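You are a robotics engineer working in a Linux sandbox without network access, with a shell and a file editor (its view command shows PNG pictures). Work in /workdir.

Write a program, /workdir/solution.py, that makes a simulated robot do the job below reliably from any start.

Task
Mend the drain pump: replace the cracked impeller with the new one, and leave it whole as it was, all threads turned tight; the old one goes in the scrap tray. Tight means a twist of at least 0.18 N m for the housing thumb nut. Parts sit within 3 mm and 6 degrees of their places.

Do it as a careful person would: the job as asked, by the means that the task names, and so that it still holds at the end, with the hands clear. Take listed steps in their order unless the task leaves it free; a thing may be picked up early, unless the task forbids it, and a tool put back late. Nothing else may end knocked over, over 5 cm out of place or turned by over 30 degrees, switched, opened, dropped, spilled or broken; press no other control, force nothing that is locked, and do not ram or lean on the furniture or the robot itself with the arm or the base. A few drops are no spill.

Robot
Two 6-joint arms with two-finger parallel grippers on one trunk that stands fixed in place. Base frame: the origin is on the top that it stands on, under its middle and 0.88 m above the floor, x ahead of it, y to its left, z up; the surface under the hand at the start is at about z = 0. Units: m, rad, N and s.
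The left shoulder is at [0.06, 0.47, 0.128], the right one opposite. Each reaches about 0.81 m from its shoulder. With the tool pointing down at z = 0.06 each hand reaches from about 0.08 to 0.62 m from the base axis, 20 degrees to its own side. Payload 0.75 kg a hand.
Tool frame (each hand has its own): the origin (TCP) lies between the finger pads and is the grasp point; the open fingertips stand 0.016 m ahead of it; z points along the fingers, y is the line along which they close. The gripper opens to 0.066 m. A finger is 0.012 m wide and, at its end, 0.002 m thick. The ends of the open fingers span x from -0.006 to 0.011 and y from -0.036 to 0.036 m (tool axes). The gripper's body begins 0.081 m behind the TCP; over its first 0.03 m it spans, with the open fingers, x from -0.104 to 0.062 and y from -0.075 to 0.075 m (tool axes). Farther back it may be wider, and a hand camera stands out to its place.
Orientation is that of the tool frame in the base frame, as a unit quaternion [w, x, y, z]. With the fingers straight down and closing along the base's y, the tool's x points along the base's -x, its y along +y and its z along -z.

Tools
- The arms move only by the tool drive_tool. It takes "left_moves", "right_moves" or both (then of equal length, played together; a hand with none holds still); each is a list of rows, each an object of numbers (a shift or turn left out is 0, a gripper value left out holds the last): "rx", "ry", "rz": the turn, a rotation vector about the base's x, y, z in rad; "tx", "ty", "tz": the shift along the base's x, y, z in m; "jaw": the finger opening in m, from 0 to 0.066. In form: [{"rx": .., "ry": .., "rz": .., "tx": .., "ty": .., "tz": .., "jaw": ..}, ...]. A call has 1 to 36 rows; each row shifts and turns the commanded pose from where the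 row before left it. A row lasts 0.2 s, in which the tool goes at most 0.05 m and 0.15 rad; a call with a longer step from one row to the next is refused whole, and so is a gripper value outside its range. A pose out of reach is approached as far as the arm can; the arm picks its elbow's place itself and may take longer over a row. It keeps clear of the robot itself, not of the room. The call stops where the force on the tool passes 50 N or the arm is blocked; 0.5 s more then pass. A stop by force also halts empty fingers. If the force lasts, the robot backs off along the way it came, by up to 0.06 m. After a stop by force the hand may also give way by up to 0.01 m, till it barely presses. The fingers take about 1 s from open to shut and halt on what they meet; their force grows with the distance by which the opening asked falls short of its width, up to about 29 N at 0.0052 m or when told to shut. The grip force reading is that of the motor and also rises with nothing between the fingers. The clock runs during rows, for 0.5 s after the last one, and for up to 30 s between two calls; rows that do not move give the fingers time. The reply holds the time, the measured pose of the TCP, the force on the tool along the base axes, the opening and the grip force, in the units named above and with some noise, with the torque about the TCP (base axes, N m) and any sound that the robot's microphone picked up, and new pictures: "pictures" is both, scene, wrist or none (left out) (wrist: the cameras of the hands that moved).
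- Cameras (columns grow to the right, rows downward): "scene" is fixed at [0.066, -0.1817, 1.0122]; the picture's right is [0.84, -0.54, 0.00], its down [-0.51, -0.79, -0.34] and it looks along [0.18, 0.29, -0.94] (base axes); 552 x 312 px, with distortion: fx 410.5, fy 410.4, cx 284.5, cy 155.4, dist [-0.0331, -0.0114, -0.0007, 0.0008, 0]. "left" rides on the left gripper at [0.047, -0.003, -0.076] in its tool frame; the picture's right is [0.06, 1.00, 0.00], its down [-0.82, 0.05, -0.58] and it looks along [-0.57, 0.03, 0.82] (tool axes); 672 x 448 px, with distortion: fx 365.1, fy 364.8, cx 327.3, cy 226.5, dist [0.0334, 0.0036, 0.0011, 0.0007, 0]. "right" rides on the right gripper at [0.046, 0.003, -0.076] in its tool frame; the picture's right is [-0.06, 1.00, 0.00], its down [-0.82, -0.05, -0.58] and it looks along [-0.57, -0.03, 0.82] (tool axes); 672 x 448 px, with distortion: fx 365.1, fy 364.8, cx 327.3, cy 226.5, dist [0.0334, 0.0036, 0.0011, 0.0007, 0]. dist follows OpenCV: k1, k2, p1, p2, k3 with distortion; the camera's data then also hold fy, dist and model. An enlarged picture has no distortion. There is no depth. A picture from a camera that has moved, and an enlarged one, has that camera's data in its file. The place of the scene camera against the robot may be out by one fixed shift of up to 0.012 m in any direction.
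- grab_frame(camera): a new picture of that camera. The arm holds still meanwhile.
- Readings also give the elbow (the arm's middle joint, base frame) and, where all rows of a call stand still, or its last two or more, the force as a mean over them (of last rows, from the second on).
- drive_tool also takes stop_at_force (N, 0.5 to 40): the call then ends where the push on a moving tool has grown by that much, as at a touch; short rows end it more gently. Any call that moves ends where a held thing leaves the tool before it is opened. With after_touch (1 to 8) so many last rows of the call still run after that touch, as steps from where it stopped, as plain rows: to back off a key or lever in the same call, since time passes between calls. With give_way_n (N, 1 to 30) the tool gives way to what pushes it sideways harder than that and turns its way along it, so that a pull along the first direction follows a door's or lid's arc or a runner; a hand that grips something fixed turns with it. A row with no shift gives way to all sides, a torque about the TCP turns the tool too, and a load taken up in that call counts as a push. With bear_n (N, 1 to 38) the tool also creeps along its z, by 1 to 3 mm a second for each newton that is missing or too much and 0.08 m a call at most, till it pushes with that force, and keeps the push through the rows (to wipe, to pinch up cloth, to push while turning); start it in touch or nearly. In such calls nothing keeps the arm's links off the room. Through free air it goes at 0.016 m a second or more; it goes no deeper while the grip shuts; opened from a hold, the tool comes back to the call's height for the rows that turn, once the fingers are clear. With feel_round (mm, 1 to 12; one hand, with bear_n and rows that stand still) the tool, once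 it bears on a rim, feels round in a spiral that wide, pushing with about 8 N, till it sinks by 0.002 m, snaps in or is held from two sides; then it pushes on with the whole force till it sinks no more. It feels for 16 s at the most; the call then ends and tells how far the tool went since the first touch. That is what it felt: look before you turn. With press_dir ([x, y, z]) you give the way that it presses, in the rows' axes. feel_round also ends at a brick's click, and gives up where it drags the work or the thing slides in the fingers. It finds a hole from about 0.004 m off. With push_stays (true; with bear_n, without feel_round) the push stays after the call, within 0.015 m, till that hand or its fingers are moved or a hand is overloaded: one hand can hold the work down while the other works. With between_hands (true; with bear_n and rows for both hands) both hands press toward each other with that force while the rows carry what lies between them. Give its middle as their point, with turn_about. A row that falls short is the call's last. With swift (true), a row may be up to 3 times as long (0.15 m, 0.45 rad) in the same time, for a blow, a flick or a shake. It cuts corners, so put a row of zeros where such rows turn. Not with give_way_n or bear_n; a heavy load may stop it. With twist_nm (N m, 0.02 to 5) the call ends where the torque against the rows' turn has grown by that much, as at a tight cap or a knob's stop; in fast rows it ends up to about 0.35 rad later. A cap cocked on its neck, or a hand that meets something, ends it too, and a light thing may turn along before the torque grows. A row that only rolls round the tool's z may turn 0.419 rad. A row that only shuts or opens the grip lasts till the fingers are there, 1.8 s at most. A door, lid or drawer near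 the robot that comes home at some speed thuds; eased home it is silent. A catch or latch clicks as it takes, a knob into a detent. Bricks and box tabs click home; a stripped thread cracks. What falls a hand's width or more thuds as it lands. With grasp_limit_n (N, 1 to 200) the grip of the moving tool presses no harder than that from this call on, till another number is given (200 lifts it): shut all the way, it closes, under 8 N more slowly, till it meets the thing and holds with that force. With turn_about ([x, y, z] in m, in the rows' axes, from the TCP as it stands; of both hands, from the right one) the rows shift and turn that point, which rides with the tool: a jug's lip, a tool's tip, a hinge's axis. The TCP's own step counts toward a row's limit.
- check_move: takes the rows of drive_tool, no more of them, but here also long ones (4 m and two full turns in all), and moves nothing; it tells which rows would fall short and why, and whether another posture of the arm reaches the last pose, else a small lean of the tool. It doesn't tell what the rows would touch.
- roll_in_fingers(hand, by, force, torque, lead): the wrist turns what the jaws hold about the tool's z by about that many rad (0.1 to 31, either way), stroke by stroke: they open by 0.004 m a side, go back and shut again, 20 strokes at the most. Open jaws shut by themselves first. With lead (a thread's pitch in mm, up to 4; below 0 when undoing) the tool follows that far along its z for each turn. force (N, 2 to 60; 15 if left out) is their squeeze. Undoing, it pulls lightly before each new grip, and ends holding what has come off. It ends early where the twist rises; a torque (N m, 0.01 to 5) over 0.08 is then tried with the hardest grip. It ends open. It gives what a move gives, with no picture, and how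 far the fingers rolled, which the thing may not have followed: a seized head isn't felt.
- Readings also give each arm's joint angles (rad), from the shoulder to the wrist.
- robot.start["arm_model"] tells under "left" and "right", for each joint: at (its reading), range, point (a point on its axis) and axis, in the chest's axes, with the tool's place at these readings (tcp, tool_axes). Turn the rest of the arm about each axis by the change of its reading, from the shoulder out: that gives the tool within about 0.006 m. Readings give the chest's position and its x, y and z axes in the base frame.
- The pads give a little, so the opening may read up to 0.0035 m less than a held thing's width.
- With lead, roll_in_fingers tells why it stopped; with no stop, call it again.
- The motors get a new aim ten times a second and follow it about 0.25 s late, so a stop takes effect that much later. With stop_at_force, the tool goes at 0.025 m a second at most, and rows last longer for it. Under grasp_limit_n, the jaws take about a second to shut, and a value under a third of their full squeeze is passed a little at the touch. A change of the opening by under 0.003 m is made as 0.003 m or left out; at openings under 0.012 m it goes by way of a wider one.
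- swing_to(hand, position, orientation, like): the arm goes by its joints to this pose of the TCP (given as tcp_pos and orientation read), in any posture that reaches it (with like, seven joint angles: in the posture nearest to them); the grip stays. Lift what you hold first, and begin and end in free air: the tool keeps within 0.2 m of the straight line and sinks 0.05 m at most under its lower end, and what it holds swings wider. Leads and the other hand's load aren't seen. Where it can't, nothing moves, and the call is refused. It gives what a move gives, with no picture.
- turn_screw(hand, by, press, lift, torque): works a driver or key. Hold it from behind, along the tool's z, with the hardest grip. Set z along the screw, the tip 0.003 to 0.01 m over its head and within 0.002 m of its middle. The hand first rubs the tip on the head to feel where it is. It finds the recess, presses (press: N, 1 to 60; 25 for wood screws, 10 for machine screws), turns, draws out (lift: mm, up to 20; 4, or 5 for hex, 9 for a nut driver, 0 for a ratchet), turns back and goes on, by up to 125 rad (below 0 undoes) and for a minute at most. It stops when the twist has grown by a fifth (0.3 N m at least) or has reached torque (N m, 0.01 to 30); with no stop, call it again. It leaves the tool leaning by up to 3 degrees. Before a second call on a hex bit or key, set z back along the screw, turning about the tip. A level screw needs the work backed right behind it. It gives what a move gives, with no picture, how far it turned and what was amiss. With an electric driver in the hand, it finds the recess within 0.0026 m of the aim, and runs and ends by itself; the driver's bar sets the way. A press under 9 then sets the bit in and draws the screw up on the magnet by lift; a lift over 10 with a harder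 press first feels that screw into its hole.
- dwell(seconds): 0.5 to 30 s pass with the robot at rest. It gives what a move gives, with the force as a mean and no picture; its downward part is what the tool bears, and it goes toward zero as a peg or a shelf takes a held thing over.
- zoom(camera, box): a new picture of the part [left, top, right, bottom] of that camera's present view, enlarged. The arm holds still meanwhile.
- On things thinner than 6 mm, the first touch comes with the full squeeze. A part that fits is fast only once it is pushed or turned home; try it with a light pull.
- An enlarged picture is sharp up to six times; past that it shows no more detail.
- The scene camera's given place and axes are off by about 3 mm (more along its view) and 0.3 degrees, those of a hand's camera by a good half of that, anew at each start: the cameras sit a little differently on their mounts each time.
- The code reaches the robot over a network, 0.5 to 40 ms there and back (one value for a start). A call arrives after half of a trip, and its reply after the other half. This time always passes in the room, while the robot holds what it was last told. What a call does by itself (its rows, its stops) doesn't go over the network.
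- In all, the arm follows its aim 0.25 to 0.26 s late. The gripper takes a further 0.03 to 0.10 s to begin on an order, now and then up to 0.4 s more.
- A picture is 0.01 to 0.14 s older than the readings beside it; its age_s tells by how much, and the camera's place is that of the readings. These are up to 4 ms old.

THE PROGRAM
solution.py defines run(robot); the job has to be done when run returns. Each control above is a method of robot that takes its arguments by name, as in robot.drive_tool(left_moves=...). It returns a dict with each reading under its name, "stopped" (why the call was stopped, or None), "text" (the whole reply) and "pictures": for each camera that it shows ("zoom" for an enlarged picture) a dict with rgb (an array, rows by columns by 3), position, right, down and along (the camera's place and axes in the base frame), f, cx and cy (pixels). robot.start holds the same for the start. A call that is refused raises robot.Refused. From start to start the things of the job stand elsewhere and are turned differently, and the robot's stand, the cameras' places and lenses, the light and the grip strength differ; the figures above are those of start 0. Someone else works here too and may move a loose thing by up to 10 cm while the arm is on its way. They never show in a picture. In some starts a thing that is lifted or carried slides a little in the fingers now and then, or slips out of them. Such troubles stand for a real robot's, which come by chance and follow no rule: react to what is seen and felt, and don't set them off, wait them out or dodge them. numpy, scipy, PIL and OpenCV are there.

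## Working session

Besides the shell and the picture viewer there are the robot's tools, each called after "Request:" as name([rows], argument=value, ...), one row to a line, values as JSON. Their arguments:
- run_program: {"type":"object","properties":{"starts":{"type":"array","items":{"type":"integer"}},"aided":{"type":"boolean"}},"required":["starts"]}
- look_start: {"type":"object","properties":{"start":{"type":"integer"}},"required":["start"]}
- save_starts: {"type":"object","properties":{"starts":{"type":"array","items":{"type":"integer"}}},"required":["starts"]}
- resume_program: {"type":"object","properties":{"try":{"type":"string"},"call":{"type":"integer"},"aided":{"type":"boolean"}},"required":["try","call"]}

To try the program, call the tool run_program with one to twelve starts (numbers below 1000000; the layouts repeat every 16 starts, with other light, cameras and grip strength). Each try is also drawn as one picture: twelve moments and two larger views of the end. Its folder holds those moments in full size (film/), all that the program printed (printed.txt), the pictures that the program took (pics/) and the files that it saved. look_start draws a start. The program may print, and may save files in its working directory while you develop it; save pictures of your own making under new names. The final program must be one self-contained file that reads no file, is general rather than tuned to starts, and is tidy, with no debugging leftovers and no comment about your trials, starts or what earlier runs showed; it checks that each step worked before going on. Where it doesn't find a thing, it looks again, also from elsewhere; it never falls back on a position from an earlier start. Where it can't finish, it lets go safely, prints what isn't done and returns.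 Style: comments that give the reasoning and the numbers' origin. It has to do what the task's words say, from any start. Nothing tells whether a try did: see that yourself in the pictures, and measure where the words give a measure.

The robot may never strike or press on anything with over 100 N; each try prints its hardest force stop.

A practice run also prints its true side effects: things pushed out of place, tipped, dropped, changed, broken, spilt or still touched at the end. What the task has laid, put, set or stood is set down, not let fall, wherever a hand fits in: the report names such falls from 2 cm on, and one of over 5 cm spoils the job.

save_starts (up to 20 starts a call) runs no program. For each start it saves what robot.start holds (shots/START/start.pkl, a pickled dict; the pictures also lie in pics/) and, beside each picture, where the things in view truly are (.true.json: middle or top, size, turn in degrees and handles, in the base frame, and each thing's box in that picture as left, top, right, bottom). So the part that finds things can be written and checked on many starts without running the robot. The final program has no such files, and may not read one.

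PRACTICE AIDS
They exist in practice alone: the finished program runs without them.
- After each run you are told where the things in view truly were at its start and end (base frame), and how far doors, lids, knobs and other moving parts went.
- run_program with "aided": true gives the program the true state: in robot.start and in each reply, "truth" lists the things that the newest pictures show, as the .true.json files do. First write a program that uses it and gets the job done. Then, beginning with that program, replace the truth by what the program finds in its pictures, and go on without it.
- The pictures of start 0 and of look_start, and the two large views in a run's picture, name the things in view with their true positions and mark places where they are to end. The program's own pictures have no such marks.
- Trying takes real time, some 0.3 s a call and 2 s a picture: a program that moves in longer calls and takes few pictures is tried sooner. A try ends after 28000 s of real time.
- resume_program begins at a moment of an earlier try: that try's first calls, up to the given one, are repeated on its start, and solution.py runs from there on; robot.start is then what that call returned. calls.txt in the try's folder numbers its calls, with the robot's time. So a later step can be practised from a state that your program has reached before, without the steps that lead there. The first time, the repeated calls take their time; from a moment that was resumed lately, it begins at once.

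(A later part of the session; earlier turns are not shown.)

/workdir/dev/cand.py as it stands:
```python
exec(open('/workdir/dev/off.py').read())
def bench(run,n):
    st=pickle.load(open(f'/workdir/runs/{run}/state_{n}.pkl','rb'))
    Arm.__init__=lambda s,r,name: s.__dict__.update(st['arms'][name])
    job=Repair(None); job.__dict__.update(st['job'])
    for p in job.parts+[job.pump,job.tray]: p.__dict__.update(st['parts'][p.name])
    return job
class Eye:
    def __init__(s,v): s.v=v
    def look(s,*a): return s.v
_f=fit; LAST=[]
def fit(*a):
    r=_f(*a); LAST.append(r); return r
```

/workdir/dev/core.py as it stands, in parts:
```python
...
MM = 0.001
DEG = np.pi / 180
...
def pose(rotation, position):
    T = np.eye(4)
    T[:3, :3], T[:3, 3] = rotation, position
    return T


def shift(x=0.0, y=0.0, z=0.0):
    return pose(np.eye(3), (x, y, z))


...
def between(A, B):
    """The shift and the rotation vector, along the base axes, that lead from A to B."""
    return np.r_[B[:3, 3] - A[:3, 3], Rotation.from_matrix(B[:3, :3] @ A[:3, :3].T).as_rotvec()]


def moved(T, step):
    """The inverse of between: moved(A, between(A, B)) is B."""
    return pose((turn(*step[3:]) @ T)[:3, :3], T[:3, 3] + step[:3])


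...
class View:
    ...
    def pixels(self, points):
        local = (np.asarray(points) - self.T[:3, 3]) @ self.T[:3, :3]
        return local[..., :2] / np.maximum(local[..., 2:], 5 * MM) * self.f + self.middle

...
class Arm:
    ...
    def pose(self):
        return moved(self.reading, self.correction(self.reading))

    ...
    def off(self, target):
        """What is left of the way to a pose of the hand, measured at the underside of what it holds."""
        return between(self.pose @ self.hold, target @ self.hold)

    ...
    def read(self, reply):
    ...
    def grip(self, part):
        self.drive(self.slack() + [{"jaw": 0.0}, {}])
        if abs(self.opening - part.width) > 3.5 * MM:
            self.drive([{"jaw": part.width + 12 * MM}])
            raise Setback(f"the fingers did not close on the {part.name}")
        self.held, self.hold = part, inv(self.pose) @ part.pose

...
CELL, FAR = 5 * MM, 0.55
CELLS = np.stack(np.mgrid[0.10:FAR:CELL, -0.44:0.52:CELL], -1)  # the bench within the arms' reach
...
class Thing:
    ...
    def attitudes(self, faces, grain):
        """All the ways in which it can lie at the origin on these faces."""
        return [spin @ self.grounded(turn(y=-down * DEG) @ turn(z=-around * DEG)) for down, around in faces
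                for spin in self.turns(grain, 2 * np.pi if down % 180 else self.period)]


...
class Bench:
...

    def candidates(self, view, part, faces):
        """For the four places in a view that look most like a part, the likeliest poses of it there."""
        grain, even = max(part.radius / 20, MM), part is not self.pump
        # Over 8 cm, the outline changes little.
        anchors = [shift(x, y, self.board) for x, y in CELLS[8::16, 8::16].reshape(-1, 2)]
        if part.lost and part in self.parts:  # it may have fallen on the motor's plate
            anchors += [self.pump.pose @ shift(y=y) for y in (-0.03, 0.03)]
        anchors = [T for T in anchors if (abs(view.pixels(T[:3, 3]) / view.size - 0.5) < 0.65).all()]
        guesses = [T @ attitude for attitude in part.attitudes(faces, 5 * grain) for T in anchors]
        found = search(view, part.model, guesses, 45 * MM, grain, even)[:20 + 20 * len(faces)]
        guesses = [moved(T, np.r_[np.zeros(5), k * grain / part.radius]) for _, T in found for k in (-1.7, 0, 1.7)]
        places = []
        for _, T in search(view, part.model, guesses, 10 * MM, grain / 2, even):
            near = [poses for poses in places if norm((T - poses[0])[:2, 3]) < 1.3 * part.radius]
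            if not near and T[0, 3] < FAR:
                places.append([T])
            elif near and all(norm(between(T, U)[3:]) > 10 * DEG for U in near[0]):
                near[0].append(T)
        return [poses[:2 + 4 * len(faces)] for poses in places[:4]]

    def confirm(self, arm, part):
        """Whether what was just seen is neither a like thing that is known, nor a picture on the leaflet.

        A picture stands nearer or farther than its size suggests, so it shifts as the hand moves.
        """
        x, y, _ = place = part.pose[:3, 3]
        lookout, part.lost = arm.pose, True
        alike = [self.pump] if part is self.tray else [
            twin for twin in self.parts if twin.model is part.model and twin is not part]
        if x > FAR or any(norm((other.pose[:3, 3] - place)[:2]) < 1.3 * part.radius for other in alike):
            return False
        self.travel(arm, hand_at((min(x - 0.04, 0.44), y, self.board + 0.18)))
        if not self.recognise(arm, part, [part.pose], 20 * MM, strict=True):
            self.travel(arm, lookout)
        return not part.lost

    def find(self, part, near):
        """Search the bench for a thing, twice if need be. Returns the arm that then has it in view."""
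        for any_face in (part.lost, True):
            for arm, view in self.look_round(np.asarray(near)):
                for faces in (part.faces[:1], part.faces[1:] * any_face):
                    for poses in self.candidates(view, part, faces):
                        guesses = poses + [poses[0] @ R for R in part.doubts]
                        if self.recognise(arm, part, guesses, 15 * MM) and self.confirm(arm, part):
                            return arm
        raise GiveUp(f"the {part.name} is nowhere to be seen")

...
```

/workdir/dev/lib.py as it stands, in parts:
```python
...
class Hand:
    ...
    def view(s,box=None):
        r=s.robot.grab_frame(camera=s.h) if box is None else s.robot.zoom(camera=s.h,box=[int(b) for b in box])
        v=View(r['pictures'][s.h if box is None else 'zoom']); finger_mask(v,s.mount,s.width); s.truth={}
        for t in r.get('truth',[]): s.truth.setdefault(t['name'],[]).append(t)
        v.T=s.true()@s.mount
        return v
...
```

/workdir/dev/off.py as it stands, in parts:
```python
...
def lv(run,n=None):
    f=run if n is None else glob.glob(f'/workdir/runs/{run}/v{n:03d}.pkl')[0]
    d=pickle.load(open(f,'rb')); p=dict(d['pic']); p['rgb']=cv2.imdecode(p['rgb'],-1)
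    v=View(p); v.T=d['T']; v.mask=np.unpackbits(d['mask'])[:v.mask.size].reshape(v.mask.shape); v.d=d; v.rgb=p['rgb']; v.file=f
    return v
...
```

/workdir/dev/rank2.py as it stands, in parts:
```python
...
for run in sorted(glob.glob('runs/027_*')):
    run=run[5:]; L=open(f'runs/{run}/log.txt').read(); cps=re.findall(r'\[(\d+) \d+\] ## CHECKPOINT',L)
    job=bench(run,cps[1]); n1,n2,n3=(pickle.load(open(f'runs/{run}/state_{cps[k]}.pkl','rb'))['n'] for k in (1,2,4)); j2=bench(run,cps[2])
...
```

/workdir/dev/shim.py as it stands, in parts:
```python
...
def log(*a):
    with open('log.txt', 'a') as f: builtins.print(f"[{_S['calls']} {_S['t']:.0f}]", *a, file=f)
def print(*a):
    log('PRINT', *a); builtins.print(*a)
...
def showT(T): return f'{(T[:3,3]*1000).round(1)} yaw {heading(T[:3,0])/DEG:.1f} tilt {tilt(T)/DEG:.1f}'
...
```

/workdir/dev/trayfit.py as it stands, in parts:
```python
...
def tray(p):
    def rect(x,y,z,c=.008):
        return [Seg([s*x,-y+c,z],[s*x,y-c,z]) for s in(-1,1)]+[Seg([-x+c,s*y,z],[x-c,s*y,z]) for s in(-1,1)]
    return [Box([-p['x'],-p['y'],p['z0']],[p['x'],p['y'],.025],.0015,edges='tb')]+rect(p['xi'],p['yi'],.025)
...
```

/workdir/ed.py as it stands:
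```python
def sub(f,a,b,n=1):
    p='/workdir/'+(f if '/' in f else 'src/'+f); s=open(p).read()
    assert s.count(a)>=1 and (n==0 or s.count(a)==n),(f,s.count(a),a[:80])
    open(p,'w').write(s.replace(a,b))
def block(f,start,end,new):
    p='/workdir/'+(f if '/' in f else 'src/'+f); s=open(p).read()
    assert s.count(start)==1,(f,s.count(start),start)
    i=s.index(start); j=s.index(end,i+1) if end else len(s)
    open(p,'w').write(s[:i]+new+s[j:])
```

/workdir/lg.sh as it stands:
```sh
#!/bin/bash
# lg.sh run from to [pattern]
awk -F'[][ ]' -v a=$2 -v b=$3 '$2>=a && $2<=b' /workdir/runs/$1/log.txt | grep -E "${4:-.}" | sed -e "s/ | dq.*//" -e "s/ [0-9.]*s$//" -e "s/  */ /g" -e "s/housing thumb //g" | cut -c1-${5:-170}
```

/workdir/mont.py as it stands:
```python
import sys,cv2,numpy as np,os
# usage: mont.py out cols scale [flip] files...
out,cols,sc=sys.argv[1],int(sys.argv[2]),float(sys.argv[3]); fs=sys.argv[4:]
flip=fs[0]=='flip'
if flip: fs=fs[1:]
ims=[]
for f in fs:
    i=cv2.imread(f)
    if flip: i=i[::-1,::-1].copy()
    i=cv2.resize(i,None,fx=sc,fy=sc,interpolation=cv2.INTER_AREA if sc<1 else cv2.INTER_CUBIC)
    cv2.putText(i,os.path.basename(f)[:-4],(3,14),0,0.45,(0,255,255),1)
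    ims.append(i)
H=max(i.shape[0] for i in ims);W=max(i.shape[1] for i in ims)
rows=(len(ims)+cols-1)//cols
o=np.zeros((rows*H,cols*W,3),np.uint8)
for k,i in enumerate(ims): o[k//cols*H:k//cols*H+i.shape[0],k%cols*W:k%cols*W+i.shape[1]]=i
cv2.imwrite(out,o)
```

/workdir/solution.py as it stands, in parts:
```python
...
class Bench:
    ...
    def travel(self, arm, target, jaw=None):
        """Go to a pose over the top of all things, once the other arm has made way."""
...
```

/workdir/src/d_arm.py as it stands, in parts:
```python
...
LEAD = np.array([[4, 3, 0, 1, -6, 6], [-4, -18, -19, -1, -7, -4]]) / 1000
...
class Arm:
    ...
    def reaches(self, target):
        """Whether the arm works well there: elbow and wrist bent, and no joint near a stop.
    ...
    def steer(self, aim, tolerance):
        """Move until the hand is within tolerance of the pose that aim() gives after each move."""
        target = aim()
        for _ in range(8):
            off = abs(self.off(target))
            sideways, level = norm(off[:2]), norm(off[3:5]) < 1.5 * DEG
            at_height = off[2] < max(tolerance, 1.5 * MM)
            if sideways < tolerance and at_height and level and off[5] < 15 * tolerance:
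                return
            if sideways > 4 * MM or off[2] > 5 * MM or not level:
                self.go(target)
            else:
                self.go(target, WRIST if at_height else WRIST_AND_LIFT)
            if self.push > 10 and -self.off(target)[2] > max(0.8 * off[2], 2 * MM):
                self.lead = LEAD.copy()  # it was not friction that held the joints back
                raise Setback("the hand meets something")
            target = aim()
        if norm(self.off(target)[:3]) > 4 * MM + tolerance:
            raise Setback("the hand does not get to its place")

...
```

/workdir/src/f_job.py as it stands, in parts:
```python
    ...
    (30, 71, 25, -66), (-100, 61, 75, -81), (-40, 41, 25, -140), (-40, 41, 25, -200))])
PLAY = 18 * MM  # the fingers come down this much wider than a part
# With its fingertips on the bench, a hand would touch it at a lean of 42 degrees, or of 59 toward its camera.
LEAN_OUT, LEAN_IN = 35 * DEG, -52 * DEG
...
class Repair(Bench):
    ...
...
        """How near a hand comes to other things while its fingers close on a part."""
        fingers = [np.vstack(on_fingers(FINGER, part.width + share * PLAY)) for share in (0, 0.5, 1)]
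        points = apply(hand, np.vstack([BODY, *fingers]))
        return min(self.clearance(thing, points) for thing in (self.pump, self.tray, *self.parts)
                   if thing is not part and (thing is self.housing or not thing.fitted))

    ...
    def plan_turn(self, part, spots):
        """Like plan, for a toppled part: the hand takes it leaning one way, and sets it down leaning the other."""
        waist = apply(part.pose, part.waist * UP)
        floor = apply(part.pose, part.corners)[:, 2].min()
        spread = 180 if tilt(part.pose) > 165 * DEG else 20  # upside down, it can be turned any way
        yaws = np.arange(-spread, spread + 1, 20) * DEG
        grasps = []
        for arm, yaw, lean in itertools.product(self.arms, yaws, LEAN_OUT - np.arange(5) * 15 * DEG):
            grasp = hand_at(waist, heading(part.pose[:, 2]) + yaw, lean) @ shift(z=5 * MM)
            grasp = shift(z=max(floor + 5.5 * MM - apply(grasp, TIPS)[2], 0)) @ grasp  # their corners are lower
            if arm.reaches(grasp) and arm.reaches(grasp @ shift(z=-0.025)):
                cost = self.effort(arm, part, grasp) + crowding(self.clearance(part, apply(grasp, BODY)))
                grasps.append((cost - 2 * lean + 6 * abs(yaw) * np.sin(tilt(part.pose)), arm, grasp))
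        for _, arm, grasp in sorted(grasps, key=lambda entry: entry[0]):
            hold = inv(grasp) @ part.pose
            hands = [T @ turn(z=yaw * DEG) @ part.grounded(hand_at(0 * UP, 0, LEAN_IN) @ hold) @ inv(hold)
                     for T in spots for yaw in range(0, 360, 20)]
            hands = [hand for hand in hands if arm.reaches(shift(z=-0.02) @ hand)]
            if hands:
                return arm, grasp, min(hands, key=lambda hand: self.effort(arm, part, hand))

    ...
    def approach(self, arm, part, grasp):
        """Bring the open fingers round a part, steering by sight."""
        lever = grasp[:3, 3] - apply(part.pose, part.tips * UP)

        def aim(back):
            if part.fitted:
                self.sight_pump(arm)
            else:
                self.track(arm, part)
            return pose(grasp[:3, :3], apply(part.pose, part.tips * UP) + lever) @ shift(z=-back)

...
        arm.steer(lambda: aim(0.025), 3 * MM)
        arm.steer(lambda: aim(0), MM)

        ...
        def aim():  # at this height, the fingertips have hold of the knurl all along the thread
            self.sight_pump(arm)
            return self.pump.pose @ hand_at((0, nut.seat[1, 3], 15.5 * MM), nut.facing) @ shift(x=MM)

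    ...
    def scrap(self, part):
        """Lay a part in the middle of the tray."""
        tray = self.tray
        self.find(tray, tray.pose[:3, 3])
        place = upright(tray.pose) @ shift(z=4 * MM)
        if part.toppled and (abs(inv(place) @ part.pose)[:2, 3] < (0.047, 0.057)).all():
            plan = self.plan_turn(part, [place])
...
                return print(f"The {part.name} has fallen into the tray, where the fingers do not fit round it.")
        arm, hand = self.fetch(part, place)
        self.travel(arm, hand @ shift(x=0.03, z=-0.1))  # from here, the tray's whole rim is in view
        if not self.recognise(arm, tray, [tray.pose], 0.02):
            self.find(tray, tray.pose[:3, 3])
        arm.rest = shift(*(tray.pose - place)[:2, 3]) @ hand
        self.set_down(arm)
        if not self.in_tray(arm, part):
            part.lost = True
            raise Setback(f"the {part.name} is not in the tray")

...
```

```bash
cd /workdir && ./lg.sh 042_start106 451 520 "wide|fit" 170 | head -40; ./lg.sh 042_start102 496 512 "wide|fit" 150; ./lg.sh 042_start103 483 502 "fit" 150; ./lg.sh 042_start99 508 541 "fit" 150
```

```text
[459 801] ## wide 118 [('new impeller', [0.272, 0.214, 0.017], -140.0, 29), ('cracked impeller', [0.253, -0.076, 0.026], 146.0, 138)]
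[460 801] ## wide 119 [('new impeller', [0.272, 0.214, 0.017], -140.0, 29), ('cracked impeller', [0.253, -0.076, 0.026], 146.0, 138)]
[460 801] fit v119 imp 0.31 [ 502. -221. 22.1] yaw 45.8 tilt 27.4 
[461 801] ## wide 120 [('new impeller', [0.272, 0.214, 0.017], -140.0, 29), ('cracked impeller', [0.253, -0.076, 0.026], 146.0, 138)]
[461 801] fit v120 imp 0.27 [485.2 62.2 30. ] yaw 12.7 tilt 28.8 
[462 801] ## wide 121 [('new impeller', [0.272, 0.214, 0.017], -140.0, 29), ('cracked impeller', [0.253, -0.076, 0.026], 146.0, 138)]
[462 801] fit v121 imp 0.26 [ 509.5 -154.5 19.4] yaw -16.0 tilt 26.9 
[463 801] ## wide 122 [('new impeller', [0.272, 0.214, 0.017], -140.0, 29), ('cracked impeller', [0.253, -0.076, 0.026], 146.0, 138)]
[463 801] fit v122 imp 0.40 [459.7 5.7 46.4] yaw -44.4 tilt 39.6 
[464 801] ## wide 123 [('new impeller', [0.272, 0.214, 0.017], -140.0, 29), ('cracked impeller', [0.253, -0.076, 0.026], 146.0, 138)]
[464 801] fit v123 imp 0.29 [585.7 46.8 23.8] yaw 59.0 tilt 143.6 
[465 801] ## wide 124 [('new impeller', [0.272, 0.214, 0.017], -140.0, 29), ('cracked impeller', [0.253, -0.076, 0.026], 146.0, 138)]
[465 801] fit v124 imp 0.39 [ 493.4 -219. 32. ] yaw -20.5 tilt 136.0 
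[466 801] ## wide 125 [('new impeller', [0.272, 0.214, 0.017], -140.0, 29), ('cracked impeller', [0.253, -0.076, 0.026], 146.0, 138)]
[466 801] fit v125 imp 0.38 [ 498.4 -244.9 25.5] yaw -4.7 tilt 138.3 
[467 801] ## wide 126 [('new impeller', [0.272, 0.214, 0.017], -140.0, 29), ('cracked impeller', [0.253, -0.076, 0.026], 146.0, 138)]
[467 801] fit v126 imp 0.43 [ 488.9 -143.5 36.3] yaw -61.7 tilt 125.7 
[471 822] ## wide 127 [('new impeller', [0.272, 0.214, 0.017], -140.0, 29), ('cracked impeller', [0.253, -0.076, 0.026], 146.0, 138)]
[472 822] ## wide 128 [('new impeller', [0.272, 0.214, 0.017], -140.0, 29), ('cracked impeller', [0.253, -0.076, 0.026], 146.0, 138)]
[472 822] fit v128 imp 0.21 [551.5 70. -8.5] yaw -12.3 tilt 23.5 
[473 822] ## wide 129 [('new impeller', [0.272, 0.214, 0.017], -140.0, 29), ('cracked impeller', [0.253, -0.076, 0.026], 146.0, 138)]
[473 822] fit v129 imp 0.23 [ 492.4 -218.1 15.6] yaw 36.7 tilt 24.5 
[474 822] ## wide 130 [('new impeller', [0.272, 0.214, 0.017], -140.0, 29), ('cracked impeller', [0.253, -0.076, 0.026], 146.0, 138)]
[474 822] fit v130 imp 0.21 [512.6 35.2 20.1] yaw 3.5 tilt 9.8 
[475 822] ## wide 131 [('new impeller', [0.272, 0.214, 0.017], -140.0, 29), ('cracked impeller', [0.253, -0.076, 0.026], 146.0, 138)]
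[475 822] fit v131 imp 0.29 [ 496. -144.4 21.5] yaw -21.2 tilt 28.8 
[476 822] ## wide 132 [('new impeller', [0.272, 0.214, 0.017], -140.0, 29), ('cracked impeller', [0.253, -0.076, 0.026], 146.0, 138)]
[476 822] fit v132 imp 0.29 [538.1 59.4 18.9] yaw 16.9 tilt 139.7 
[477 822] ## wide 133 [('new impeller', [0.272, 0.214, 0.017], -140.0, 29), ('cracked impeller', [0.253, -0.076, 0.026], 146.0, 138)]
[477 822] fit v133 imp 0.33 [ 484.4 -213.1 29.3] yaw -4.0 tilt 137.3 
[478 822] ## wide 134 [('new impeller', [0.272, 0.214, 0.017], -140.0, 29), ('cracked impeller', [0.253, -0.076, 0.026], 146.0, 138)]
[478 822] fit v134 imp 0.35 [271.8 -7.7 35.1] yaw 27.4 tilt 129.8 
[479 822] ## wide 135 [('new impeller', [0.272, 0.214, 0.017], -140.0, 29), ('cracked impeller', [0.253, -0.076, 0.026], 146.0, 138)]
[479 822] fit v135 imp 0.25 [488.1 20.8 23.9] yaw 101.6 tilt 69.7 
[482 840] ## wide 136 [('new impeller', [0.272, 0.214, 0.017], -140.0, 29), ('cracked impeller', [0.253, -0.076, 0.026], 146.0, 138)]
[483 840] ## wide 137 [('new impeller', [0.272, 0.214, 0.017], -140.0, 29), ('cracked impeller', [0.253, -0.076, 0.026], 146.0, 138)]
[483 840] fit v137 imp 0.26 [ 540.5 -153.8 3.6] yaw 14.2 tilt 28.6 
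[484 840] ## wide 138 [('new impeller', [0.272, 0.214, 0.017], -140.0, 29), ('cracked impeller', [0.253, -0.076, 0.026], 146.0, 138)]
[484 840] fit v138 imp 0.31 [ 524.7 -216.4 15. ] yaw -15.7 tilt 25.9 
[485 840] ## wide 139 [('new impeller', [0.272, 0.214, 0.017], -140.0, 29), ('cracked impeller', [0.253, -0.076, 0.026], 146.0, 138)]
[503 869] ## wide 123 [('new impeller', [0.425, 0.195, 0.017], -103.0, 0), ('cracked impeller', [0.332, -0.15, 0.022], -131.0, 138)]
[504 869] ## wide 124 [('new impeller', [0.425, 0.195, 0.017], -103.0, 0), ('cracked impeller', [0.332, -0.15, 0.022], -131.0, 138)]
[504 869] fit v124 imp 0.27 [ 552.4 -254.6 3.7] yaw 7.5 tilt 4.0 
[505 869] ## wide 125 [('new impeller', [0.425, 0.195, 0.017], -103.0, 0), ('cracked impeller', [0.332, -0.15, 0.022], -131.0, 138)]
[505 869] fit v125 imp 0.22 [ 324.6 -158.8 14.5] yaw -25.4 tilt 25.1 
[506 869] ## wide 126 [('new impeller', [0.425, 0.195, 0.017], -103.0, 0), ('cracked impeller', [0.332, -0.15, 0.022], -131.0, 138)]
[506 869] fit v126 imp 0.30 [273.8 37. 96.1] yaw 45.6 tilt 22.8 
[507 869] ## wide 127 [('new impeller', [0.425, 0.195, 0.017], -103.0, 0), ('cracked impeller', [0.332, -0.15, 0.022], -131.0, 138)]
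[507 869] fit v127 imp 0.21 [279.5 50. 26.4] yaw -39.0 tilt 36.6 
[508 869] ## wide 128 [('new impeller', [0.425, 0.195, 0.017], -103.0, 0), ('cracked impeller', [0.332, -0.15, 0.022], -131.0, 138)]
[508 869] fit v128 imp 0.77 [ 319.6 -152.5 33.1] yaw 40.8 tilt 138.7 
[511 884] ## wide 129 [('new impeller', [0.425, 0.195, 0.017], -103.0, 0), ('cracked impeller', [0.332, -0.15, 0.022], -131.0, 138)]
[511 884] fit v129 imp 0.84 [ 322.2 -152.4 32. ] yaw 11.6 tilt 138.6 
[494 844] fit v129 imp 0.18 [535.5 -97.9 12.7] yaw 54.3 tilt 4.2 
[495 844] fit v130 imp 0.21 [ 285.2 -104.4 8.8] yaw -27.2 tilt 3.1 
[496 844] fit v131 imp 0.56 [463.7 -45.9 57.8] yaw 37.9 tilt 37.0 
[497 844] fit v132 imp 0.11 [ 148.4 -355.3 19.3] yaw -25.0 tilt 21.5 
[498 844] fit v133 imp 0.74 [ 273.5 -104.9 34.7] yaw -89.9 tilt 138.5 
[501 863] fit v134 imp 0.87 [ 273.7 -107. 36.1] yaw -89.7 tilt 138.4 
[519 861] fit v132 imp 0.29 [ 535. -104.8 8.4] yaw -49.5 tilt 26.1 
[520 861] fit v133 imp 0.35 [ 555.3 -162.1 -3.4] yaw 51.5 tilt 28.1 
[521 861] fit v134 imp 0.27 [507.1 77.4 3.7] yaw -17.2 tilt 26.3 
[522 861] fit v135 imp 0.45 [441.6 7.9 55.5] yaw -26.2 tilt 39.2 
[523 861] fit v136 imp 0.37 [296.5 -52. 29.3] yaw 24.9 tilt 135.8 
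[524 861] fit v137 imp 0.35 [540.9 56.1 20.1] yaw 8.1 tilt 120.5 
[525 861] fit v138 imp 0.37 [ 514.4 -196.9 29.2] yaw -51.4 tilt 126.2 
[526 861] fit v139 imp 0.45 [ 522.9 -174.7 23. ] yaw 67.7 tilt 130.8 
[530 881] fit v141 imp 0.23 [513.6 32.2 16.9] yaw 8.1 tilt 27.0 
[531 881] fit v142 imp 0.23 [566. -91.1 -30.4] yaw 52.1 tilt 27.8 
[532 881] fit v143 imp 0.27 [ 527.9 -180.2 1.7] yaw 40.8 tilt 23.8 
[533 881] fit v144 imp 0.24 [ 538.3 -224.5 -3.1] yaw 23.5 tilt 23.0 
[534 881] fit v145 imp 0.34 [535.7 59.1 17.7] yaw 25.0 tilt 120.8 
[535 881] fit v146 imp 0.33 [290.8 13. 19. ] yaw 31.4 tilt 163.8 
[536 881] fit v147 imp 0.78 [290.2 -52.3 31. ] yaw 138.2 tilt 143.0 
[540 901] fit v148 imp 0.82 [291.1 -53.4 31.1] yaw 138.2 tilt 142.9 
```

```bash
cd /workdir && cat > /tmp/v.py <<'E'
exec(open('/workdir/dev/off.py').read())
for r,n in (('042_start106',118),('042_start106',127),('042_start106',136)):
    v=lv(r,n); cv2.imwrite(f'/tmp/w{n}.png',v.rgb[...,::-1])
E
python3 /tmp/v.py; python3 mont.py /tmp/m.png 3 0.75 /tmp/w118.png /tmp/w127.png /tmp/w136.png runs/042_start102/v129.jpg runs/042_start103/v134.jpg runs/042_start99/v148.jpg
```

```text
(no output)
```

View /tmp/m.png

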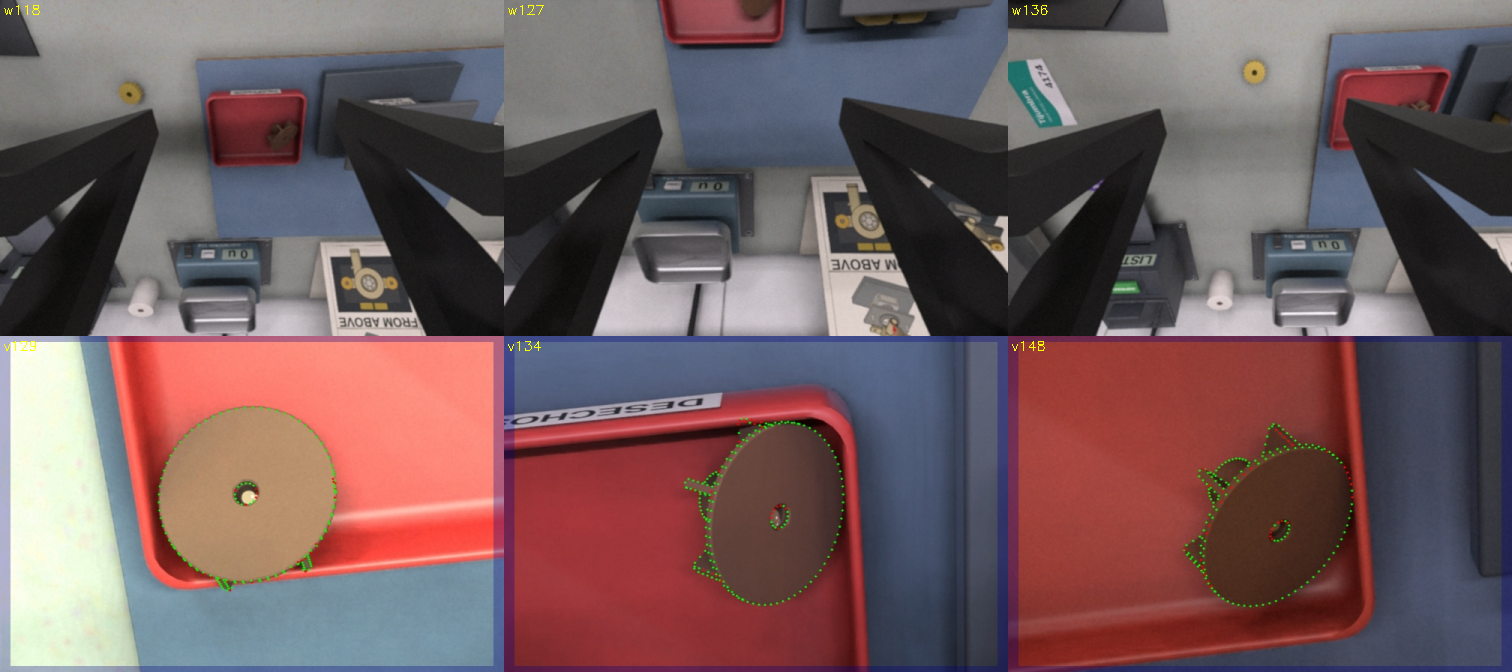

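```bash
cd /workdir && for f in runs/*/log.txt; do awk -v f=$f '/## DROP/{d=NR} /slipped out/{ if(!(d && NR-d<5)) print f, $0}' $f; done | sed -e 's/runs\///' -e 's/\/log.txt//' -e 's/PRINT Setback: //' | awk '{print}' | tail -60; cat > /tmp/c.py <<'E'
exec(open('/workdir/dev/cand.py').read())
job=bench('042_start106',453); part=job.old; part.lost=True
v=lv('042_start106',118)
faces=part.faces[1:]
_s=search; R=[]
def search(*a):
    r=_s(*a); R.append(r); return r
c=job.candidates(v,part,faces)
for r in R:
    pl=[]
    for i,(m,T) in enumerate(r):
        if all(norm((T-U)[:2,3])>0.027 for U in pl): pl.append(T); print(i,round(m,3),showT(T))
        if len(pl)>12: break
    print()
E
python3 /tmp/c.py
```

```text
025_start10 [205 479] the right thumb nut slipped out.
025_start17 [154 318] the left thumb nut slipped out.
025_start17 [489 824] the housing slipped out.
027_start48 [317 632] the right thumb nut slipped out.
027_start56 [650 964] the housing slipped out.
027_start56 [691 1009] the housing slipped out.
027_start57 [1000 1413] the right thumb nut slipped out.
027_start62 [617 965] the housing slipped out.
040_start320005 [691 1029] the housing slipped out.
040_start800007 [393 718] the housing slipped out.
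040_start800007 [438 774] the housing slipped out.
041_start86 [1020 1446] the right thumb nut slipped out.
041_start95 [1047 1476] the housing slipped out.
042_start103 [425 763] the housing slipped out.
0 0.63 [612.8 100.3  32.4] yaw 27.7 tilt 138.0
12 0.441 [546.   35.8  32.4] yaw 83.1 tilt 138.0
15 0.422 [ 490.9 -204.7   32.4] yaw 86.5 tilt 92.0
25 0.386 [ 610.3 -355.3   32.4] yaw -13.8 tilt 138.0
26 0.385 [581.7 136.   32.4] yaw 3.5 tilt 92.0
27 0.384 [587.9  41.9  32.4] yaw -135.0 tilt 92.0
30 0.376 [ 492.5 -258.8   32.4] yaw 13.8 tilt 138.0
31 0.372 [264.2 -78.9  32.4] yaw 27.7 tilt 138.0
37 0.363 [516.4  42.3  32.4] yaw 180.0 tilt 138.0
39 0.362 [ 501.3 -163.5   32.4] yaw -13.8 tilt 138.0
45 0.354 [ 491.5 -132.7   32.4] yaw -41.5 tilt 138.0
49 0.35 [ 612.3 -408.3   32.4] yaw 58.8 tilt 92.0
51 0.35 [ 514.7 -229.8   32.4] yaw -166.2 tilt 138.0

0 0.631 [615.9 101.1  32.4] yaw 105.3 tilt 92.0
26 0.498 [548.8  38.2  32.4] yaw 9.0 tilt 138.0
50 0.433 [587.9  41.9  32.4] yaw -130.1 tilt 92.0
70 0.405 [ 489.3 -204.9   32.4] yaw 81.7 tilt 92.0
75 0.4 [ 610.1 -358.4   32.4] yaw -18.7 tilt 138.0
84 0.388 [589.8  92.9  32.4] yaw -46.4 tilt 138.0
92 0.383 [581.6 134.5  32.4] yaw 3.5 tilt 92.0
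104 0.374 [ 492.4 -257.7   32.4] yaw -13.8 tilt 138.0
120 0.357 [ 489.4 -132.6   32.4] yaw -41.5 tilt 138.0
127 0.355 [262.  -78.   32.4] yaw 32.6 tilt 138.0
136 0.351 [ 499.  -164.7   32.4] yaw -13.8 tilt 138.0
152 0.338 [512.1  45.2  32.4] yaw 166.2 tilt 138.0
192 0.304 [621.  143.   32.4] yaw -10.4 tilt 92.0
```

```bash
cd /workdir && grep -h "## grip" runs/042_start108/log.txt; cat runs/0{27,3?,4?}_*/log.txt | grep "## grip" | awk '{print $(NF-1), $NF}' | python3 -c "
import sys,collections,numpy as np
d=collections.defaultdict(list)
for l in sys.stdin:
    a,b=l.split(); d[a].append(float(b)*1000)
for k,v in d.items(): print(k,sorted(collections.Counter((np.round(np.array(v)*2)/2).tolist()).items()))
"; ./lg.sh 042_start108 354 400 "go |PRINT|grip|fit" 150
```

```text
[147 315] ## grip left thumb nut 0.0235
[314 623] ## grip right thumb nut 0.0238
[617 1003] ## grip right thumb nut 0.0264
[717 1131] ## grip housing 0.0304
[785 1213] ## grip cracked impeller 0.0116
[853 1301] ## grip cracked impeller 0.0403
[911 1386] ## grip cracked impeller 0.0409
[959 1453] ## grip cracked impeller 0.0113
nut [(23.5, 109), (24.0, 144), (26.5, 1)]
housing [(30.0, 51), (30.5, 82), (31.0, 3)]
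impeller [(11.0, 5), (11.5, 73), (12.0, 64), (39.5, 1), (40.5, 4), (41.0, 9)]
[356 685] go r [-35.9 -96.2 -81.9] [ 47.1 10.3 -149.2] -> [-0.6 -0.9 2.9] [ 0.1 -0.3 0.4] F 1.7 w 0.0418
[359 689] go r [ -0.6 -0.9 -129.7] [ 0.1 -0.3 0.4] -> [ 1.8 -2.6 -3.1] [-0.5 0.3 -0.7] F 2.9 w 0.0418
[360 689] fit v111 nut 0.24 [ 293.9 -162.3 16.6] yaw 138.3 tilt 90.5 
[361 689] fit v112 nut 0.69 [ 296.2 -165.4 18.3] yaw 133.3 tilt 90.5 
[363 692] go r [ 23.3 -7.6 -17.8] [-0.5 0.3 -0.7] -> [ 0.1 -2.8 -3.2] [-0.7 0.4 -0.3] F 3.3 w 0.0418
[364 692] fit v113 nut 0.95 [ 296.5 -163.8 18.6] yaw 140.3 tilt 90.5 
[365 692] fit v114 nut 0.95 [ 296.5 -163.8 18.7] yaw 140.3 tilt 90.5 
[367 694] go r [ 13.4 4.6 -23.3] [-0.7 0.4 -0.3] -> [ 0.7 0.2 -1.1] [-0.2 -0.1 0.1] F 1.4 w 0.042
[368 694] fit v115 nut 0.92 [ 297.5 -162.8 18.3] yaw -52.8 tilt 90.5 
[370 697] go r [3, 4, 5] [ 1.8 1.1 -1.4] [-0.2 -0.1 0.1] -> [-0.8 -0.4 -3.7] [-0.8 0.7 0.1] F 0.2 w 0.0418
[371 697] fit v116 nut 0.95 [ 299.3 -161.1 18.8] yaw -52.8 tilt 90.6 
[373 700] go r [1, 3, 4, 5] [ 1.1 1.2 -3.3] [-0.8 0.7 0.1] -> [-0.2 0.2 0.3] [-0.8 1. -0. ] F 2.5 w 0.042
[374 700] fit v117 nut 0.90 [ 300.1 -160.1 18.8] yaw -52.1 tilt 90.6 
[376 702] go r [3, 4, 5] [0.7 1.2 0.4] [-0.8 1. -0. ] -> [0.7 0.7 0.3] [-0.9 1. 0.1] F -2.6 w 0.0418
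[377 702] fit v118 nut 0.91 [ 300.1 -159.3 19.4] yaw -54.8 tilt 90.7 
[379 704] go r [3, 4, 5] [0.7 1.4 0.8] [-0.9 1. 0.1] -> [-0.8 -1.1 -1.1] [-1.7 1.6 -0.2] F -1.8 w 0.042
[380 704] fit v119 nut 0.91 [ 301.2 -157.1 19. ] yaw -52.1 tilt 90.7 
[382 707] go r [ 0.4 1.1 -1.4] [-1.7 1.6 -0.2] -> [0.8 0.3 0.7] [-0.3 -0.2 0.1] F 0.6 w 0.0418
[383 707] fit v120 nut 0.92 [ 300.2 -156.3 18.5] yaw -49.0 tilt 90.5 
[385 709] go r [3, 4, 5] [-0.3 1. 0.2] [-0.3 -0.2 0.1] -> [-0.4 0.5 -0.3] [-0.6 -0.1 -0. ] F -1.9 w 0.0418
[386 709] fit v121 nut 0.93 [ 300.2 -156. 18.6] yaw -48.7 tilt 90.5 
[388 717] PRINT Setback: the fingers did not close on the right thumb nut.
[392 721] go r [ 0. 0. 50.] [0. 0. 0.] -> [ 0.4 -0.4 -3.4] [-0.7 0.1 0.3] F -5.2 w 0.0484
[394 724] go r [ 0. 0. 113.9] [0. 0. 0.] -> [ 2.4 -0.3 -0.9] [-0.3 -0. -0.5] F -4.3 w 0.0484
[396 732] go r [ 0.1 -73.5 81.9] [-47.2 -12.3 149.3] -> [ 1.9 -2.5 0.8] [ 0.4 -0.5 -1.3] F -4.0 w 0.0661
[399 736] go r [ 1.9 157.5 0.8] [ 0.4 -0.5 -1.3] -> [-1.6 1.1 0.2] [ 0.1 -0.4 -0.4] F -6.3 w 0.0661
```

```bash
cd /workdir && cat > /tmp/e3.py <<'E'
import sys; sys.path.insert(0,'/workdir')
from ed import *
block('e_bench.py','    def candidates(','    def confirm(','''    def candidates(self, view, part, faces, near):
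        """For the four places in a view that look most like a part, the likeliest poses of it there."""
        def likeliest(*settings):  # clutter can match as well as a dim part, so nearness counts too
            found = search(view, part.model, *settings, even=part is not self.pump)
            return [T for _, T in sorted(found, key=lambda entry: norm(entry[1][:2, 3] - near[:2]) / 2 - entry[0])]

        grain = max(part.radius / 20, MM)
        # Over 8 cm, the outline changes little.
        anchors = [shift(x, y, self.board) for x, y in CELLS[8::16, 8::16].reshape(-1, 2)]
        if part.lost and part in self.parts:  # it may have fallen on the motor's plate
            anchors += [self.pump.pose @ shift(y=y) for y in (-0.03, 0.03)]
        anchors = [T for T in anchors if (abs(view.pixels(T[:3, 3]) / view.size - 0.5) < 0.65).all()]
        guesses = [T @ attitude for attitude in part.attitudes(faces, 5 * grain) for T in anchors]
        guesses = [moved(T, np.r_[np.zeros(5), k * grain / part.radius])
                   for T in likeliest(guesses, 45 * MM, grain)[:20 + 20 * len(faces)] for k in (-1.7, 0, 1.7)]
        places = []
        for T in likeliest(guesses, 10 * MM, grain / 2):
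            same = [poses for poses in places if norm((T - poses[0])[:2, 3]) < 1.3 * part.radius]
            if not same and T[0, 3] < FAR:
                places.append([T])
            elif same and all(norm(between(T, U)[3:]) > 10 * DEG for U in same[0]):
                same[0].append(T)
        return [poses[:2 + 4 * len(faces)] for poses in places[:4]]

''')
sub('e_bench.py','self.candidates(view, part, faces):','self.candidates(view, part, faces, near):')
sub('d_arm.py','''        if abs(self.opening - part.width) > 3.5 * MM:
''','''        if not -3.5 * MM < self.opening - part.width < 1.7 * MM:  # the tray's wall would add 2.7 mm
''')
E
cp dev/core.py /tmp/core_old.py; python3 /tmp/e3.py && python3 build.py && cat > /tmp/c2.py <<'E'
# rank of the true place among the candidates, old against new ordering, on all recorded searches for lost parts
import sys
from multiprocessing import Pool
exec(open('/workdir/dev/cand.py').read())
cv2.setNumThreads(1)
def cases():
    out=[]
    for f in sorted(glob.glob('/workdir/runs/04[12]_*/log.txt')):
        run=f.split('/')[-2]; L=open(f).read().splitlines()
        for i,l in enumerate(L):
            m=re.match(r'\[(\d+) \d+\] ## CHECKPOINT lost (.*)',l)
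            if not m: continue
            wides=[]; prev=''
            for l2 in L[i+1:]:
                if 'CHECKPOINT' in l2: break
                w=re.search(r'## wide (\d+)',l2)
                if w and '   go ' in prev: wides.append(int(w.group(1)))
                prev=l2
                g=re.search(r'## found %s \[(.*?)\] yaw \S+ tilt (\S+)'%m.group(2),l2)
                if g:
                    out.append((run,int(m.group(1)),m.group(2),wides[:-1],np.array(g.group(1).split(),float)/1000,float(g.group(2)))); break
    out.append(('042_start106',453,'cracked impeller',[118],np.array([.262,-.078,.03]),138))
    return out
def one(c):
    run,n,name,wides,p,tl=c; job=bench(run,n); part=[x for x in job.parts if x.name==name][0]; part.lost=True; res=[]
    for w in wides[:3]:
        v=lv(run,w)
        if v.T[2,3]<0.3: continue
        faces=part.faces[1:] if tl>50 else part.faces[:1]; r=[]
        for near in (None,part.pose[:3,3]):
            if near is None:
                class Z:
                    def __getitem__(s,k): return s
                    __array_ufunc__=None
                    def __rsub__(s,o): return np.zeros(2)
                near=Z()
            cs=job.candidates(v,part,faces,near)
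            r.append(next((i for i,ps in enumerate(cs) if norm(ps[0][:2,3]-p[:2])<1.3*part.radius+.01),9))
        res.append(tuple(r))
    return run,name[-8:],round(tl),round(norm(part.pose[:2,3]-p[:2])*1000),res
with Pool(4) as P:
    R=P.map(one,cases())
print(len(R))
for r in R:
    if any(x!=(0,0) for x in r[-1]): print(r)
E
time python3 /tmp/c2.py
```

```text
1505 lines
Still running in the background as job /tmp/bash_jobs.1000/fae284965de6 (pid 12569).
```

```bash
nproc; top -bn1 | head -15
```

```text
2
top - 18:36:47 up 16:10,  0 users,  load average: 7.12, 6.23, 3.75
Tasks: 86 total, 5 running, 81 sleep, 0 d-sleep, 0 stopped, 0 zombie
%Cpu(s): 97.6 us,  2.4 sy,  0.0 ni,  0.0 id,  0.0 wa,  0.0 hi,  0.0 si,  0.0 st 
MiB Mem :   3984.7 total,   2720.1 free,    899.0 used,    661.7 buff/cache     
MiB Swap:      0.0 total,      0.0 free,      0.0 used.   3085.8 avail Mem 

  PID USER      PR  NI    VIRT    RES    SHR S  %CPU  %MEM     TIME+ COMMAND
12581 agent     20   0  613584 185776  22468 R  63.4   4.6   5:14.70 python3.13
12582 agent     20   0  610316 183080  22532 R  63.4   4.5   4:24.98 python3.13
12579 agent     20   0  603592 175888  22468 R  48.8   4.3   5:05.40 python3.13
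12580 agent     20   0  583488 156088  22468 R  24.4   3.8   4:32.37 python3.13
    1 root      10 -10   67784  14644  10036 S   0.0   0.4   6:13.63 process_a+
    2 root      20   0       0      0      0 S   0.0   0.0   0:00.02 kthreadd
    3 root      20   0       0      0      0 S   0.0   0.0   0:00.00 pool_work+
    4 root       0 -20       0      0      0 I   0.0   0.0   0:00.00 kworker/R+
```

```bash
cat /tmp/bash_jobs.1000/fae284965de6/stdout /tmp/bash_jobs.1000/fae284965de6/stderr
```

```text
1505 lines
88
('041_start80', 'impeller', 139, 34, [(1, 0), (9, 0), (0, 0)])
('041_start80', 'humb nut', 1, 30, [(3, 1)])
('041_start82', 'impeller', 138, 68, [(3, 0), (1, 0)])
('041_start95', 'humb nut', 180, 179, [(9, 9), (9, 9)])
('042_start108', 'humb nut', 90, 67, [(0, 1), (9, 9)])
('042_start108', 'humb nut', 88, 16, [(1, 0), (9, 9)])
('042_start99', 'impeller', 143, 50, [(0, 0), (2, 0)])
('042_start99', 'impeller', 143, 0, [(1, 0), (1, 0)])
('042_start106', 'impeller', 138, 42, [(9, 0)])

real	14m52.872s
user	28m49.033s
sys	0m25.620s
```

```bash
cd /workdir && cat > /tmp/e4.py <<'E'
import sys; sys.path.insert(0,'/workdir')
from ed import *
sub('d_arm.py','''            if self.push > 10 and -self.off(target)[2] > max(0.8 * off[2], 2 * MM):
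                self.lead = LEAD.copy()  # it was not friction that held the joints back
''','''            # Friction alone reads as up to 5 N. Twice that, and no headway downward, is a touch.
            if self.push > 10 and -self.off(target)[2] > max(0.8 * off[2], 2 * MM):
                self.lead = LEAD.copy()
''')
sub('f_job.py','''        if part.toppled and (abs(inv(place) @ part.pose)[:2, 3] < (0.047, 0.057)).all():
            plan = self.plan_turn(part, [place])
            if not plan or self.leeway(part, plan[1]) < 2 * MM:
                return print(f"The {part.name} has fallen into the tray, where the fingers do not fit round it.")
''','''        if part.toppled and (abs(inv(place) @ part.pose)[:2, 3] < tray.corners.max(0)[:2]).all():
            plan = self.plan_turn(part, [place])
            if not plan or self.leeway(part, plan[1]) < 2 * MM:  # trying would only drag the tray about
                print(f"The {part.name} has fallen into the tray, where the fingers do not fit round it.")
                return
''')
sub('f_job.py','''        self.travel(arm, grasp @ shift(z=-0.04), part.width + PLAY)
        arm.steer(lambda: aim(0.025), 3 * MM)''','''        self.travel(arm, grasp @ shift(z=-0.04), part.width + PLAY)
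        arm.steer(lambda: aim(HOVER), 3 * MM)''')
sub('f_job.py','arm.reaches(grasp @ shift(z=-0.025))','arm.reaches(grasp @ shift(z=-HOVER))')
sub('f_job.py','''PLAY = 18 * MM  # the fingers come down this much wider than a part
''','''# The fingers line up so far behind their grasp, just clear of the part, and come down so much wider than it.
HOVER, PLAY = 25 * MM, 18 * MM
''')
E
python3 /tmp/e4.py && python3 build.py && awk 'length>118{print FILENAME": "FNR": "length}' solution.py; python3 -m pyflakes solution.py 2>&1 | head; grep -nE "open\(|pickle|truth|start [0-9]|trial|debug|TODO" solution.py; diff -r src_041 src
```

```text
1508 lines
python3.13: No module named pyflakes
diff -r src_041/b_shapes.py src/b_shapes.py
137a138,139
> TRAY_WALLS = [wall.placed(turn(z=angle)) for angle in (0, np.pi)
>               for wall in (box(47.3, 50, -60, 60, 0, 25, ""), box(-50, 50, 57.3, 60, 0, 25, ""))]
diff -r src_041/d_arm.py src/d_arm.py
211c211
<     def steer(self, aim, tolerance, tries=8):
---
>     def steer(self, aim, tolerance):
214c214
<         for _ in range(tries):
---
>         for _ in range(8):
223a224,227
>             # Friction alone reads as up to 5 N. Twice that, and no headway downward, is a touch.
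>             if self.push > 10 and -self.off(target)[2] > max(0.8 * off[2], 2 * MM):
>                 self.lead = LEAD.copy()
>                 raise Setback("the hand meets something")
279c283
<         if abs(self.opening - part.width) > 3.5 * MM:
---
>         if not -3.5 * MM < self.opening - part.width < 1.7 * MM:  # the tray's wall would add 2.7 mm
diff -r src_041/e_bench.py src/e_bench.py
212c212
<     def candidates(self, view, part, faces):
---
>     def candidates(self, view, part, faces, near):
214c214,218
<         grain, even = max(part.radius / 20, MM), part is not self.pump
---
>         def likeliest(*settings):  # clutter can match as well as a dim part, so nearness counts too
>             found = search(view, part.model, *settings, even=part is not self.pump)
>             return [T for _, T in sorted(found, key=lambda entry: norm(entry[1][:2, 3] - near[:2]) / 2 - entry[0])]
> 
>         grain = max(part.radius / 20, MM)
221,222c225,226
<         found = search(view, part.model, guesses, 45 * MM, grain, even)[:20 + 20 * len(faces)]
<         guesses = [moved(T, np.r_[np.zeros(5), k * grain / part.radius]) for _, T in found for k in (-1.7, 0, 1.7)]
---
>         guesses = [moved(T, np.r_[np.zeros(5), k * grain / part.radius])
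>                    for T in likeliest(guesses, 45 * MM, grain)[:20 + 20 * len(faces)] for k in (-1.7, 0, 1.7)]
224,226c228,230
<         for _, T in search(view, part.model, guesses, 10 * MM, grain / 2, even):
<             near = [poses for poses in places if norm((T - poses[0])[:2, 3]) < 1.3 * part.radius]
<             if not near and T[0, 3] < FAR:
---
>         for T in likeliest(guesses, 10 * MM, grain / 2):
>             same = [poses for poses in places if norm((T - poses[0])[:2, 3]) < 1.3 * part.radius]
>             if not same and T[0, 3] < FAR:
228,229c232,233
<             elif near and all(norm(between(T, U)[3:]) > 10 * DEG for U in near[0]):
<                 near[0].append(T)
---
>             elif same and all(norm(between(T, U)[3:]) > 10 * DEG for U in same[0]):
>                 same[0].append(T)
253c257
<                     for poses in self.candidates(view, part, faces):
---
>                     for poses in self.candidates(view, part, faces, near):
diff -r src_041/f_job.py src/f_job.py
3,10c3,8
< # Points all over the lower side of a hand, in the tool frame: half open fingers; camera, body and wrist.
< HAND = np.vstack([
<     *(np.linspace(finger[0], finger[3:], 8).reshape(-1, 3) for hull in FINGER_HULLS
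<       for finger in on_fingers(hull, 0.04)),
<     *on_fingers(FINGER_HULLS[1], 0.04),
<     *(np.mgrid[x0:x1:20, -y:y + 1:25, z:z + 1].reshape(3, -1).T * MM
<       for x0, x1, y, z in ((30, 71, 25, -66), (-100, 61, 75, -81), (-40, 41, 25, -140), (-40, 41, 25, -200)))])
< BODY = HAND[HAND[:, 2] < -0.06]
---
> # Points all over the lower side of a hand, in the tool frame: a finger's edges; camera, body and wrist.
> FINGER = np.vstack([*np.linspace(FINGER_HULLS[0][2:], FINGER_HULLS[0][[3, 4, 0]], 20), FINGER_HULLS[1]])
> BODY = np.vstack([np.mgrid[x0:x1:20, -y:y + 1:25, z:z + 1].reshape(3, -1).T * MM for x0, x1, y, z in (
>     (30, 71, 25, -66), (-100, 61, 75, -81), (-40, 41, 25, -140), (-40, 41, 25, -200))])
> # The fingers line up so far behind their grasp, just clear of the part, and come down so much wider than it.
> HOVER, PLAY = 25 * MM, 18 * MM
23a22,26
> def crowding(clearance):
>     """The cost of coming so near to a thing: none from 20 mm on, and steep within the hand's 4 mm of error."""
>     return np.interp(clearance, (0, 4 * MM, 20 * MM), (8, 1.6, 0))
> 
> 
29,32c32,43
<     def crowding(self, thing, points):
<         """How far these points come within 20 mm of a thing."""
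<         model, points = MOTOR if thing is self.pump else thing.model, apply(inv(thing.pose), points)
<         return max(0.02 - min(prism.heights(points).max(1).min() for prism in model if prism.solid), 0)
---
>     def clearance(self, thing, points):
>         """How near these points come to a thing."""
>         model = {self.pump: MOTOR, self.tray: TRAY_WALLS}.get(thing, thing.model)
>         points = apply(inv(thing.pose), points)
>         return min(prism.heights(points).max(1).min() for prism in model if prism.solid)
> 
>     def leeway(self, part, hand):
>         """How near a hand comes to other things while its fingers close on a part."""
>         fingers = [np.vstack(on_fingers(FINGER, part.width + share * PLAY)) for share in (0, 0.5, 1)]
>         points = apply(hand, np.vstack([BODY, *fingers]))
>         return min(self.clearance(thing, points) for thing in (self.pump, self.tray, *self.parts)
>                    if thing is not part and (thing is self.housing or not thing.fitted))
36,37d46
<         crowding = max(self.crowding(thing, apply(hand, HAND)) for thing in (self.pump, self.tray, *self.parts)
<                        if thing is not part and (thing is self.housing or not thing.fitted))
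42c51
<         return (10 * max(abs(arm.stretch(hand) - 0.36) - 0.12, 0) + 100 * crowding
---
>         return (10 * max(abs(arm.stretch(hand) - 0.36) - 0.12, 0) + crowding(self.leeway(part, hand))
80,81c89,90
<             if arm.reaches(grasp):
<                 cost = self.effort(arm, part, grasp) + 100 * self.crowding(part, apply(grasp, BODY))
---
>             if arm.reaches(grasp) and arm.reaches(grasp @ shift(z=-HOVER)):
>                 cost = self.effort(arm, part, grasp) + crowding(self.clearance(part, apply(grasp, BODY)))
136,137c145,146
<         self.travel(arm, grasp @ shift(z=-0.04), part.width + 18 * MM)
<         arm.steer(lambda: aim(0.025), 3 * MM)
---
>         self.travel(arm, grasp @ shift(z=-0.04), part.width + PLAY)
>         arm.steer(lambda: aim(HOVER), 3 * MM)
291a301,305
>         if part.toppled and (abs(inv(place) @ part.pose)[:2, 3] < tray.corners.max(0)[:2]).all():
>             plan = self.plan_turn(part, [place])
>             if not plan or self.leeway(part, plan[1]) < 2 * MM:  # trying would only drag the tray about
>                 print(f"The {part.name} has fallen into the tray, where the fingers do not fit round it.")
>                 return
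```

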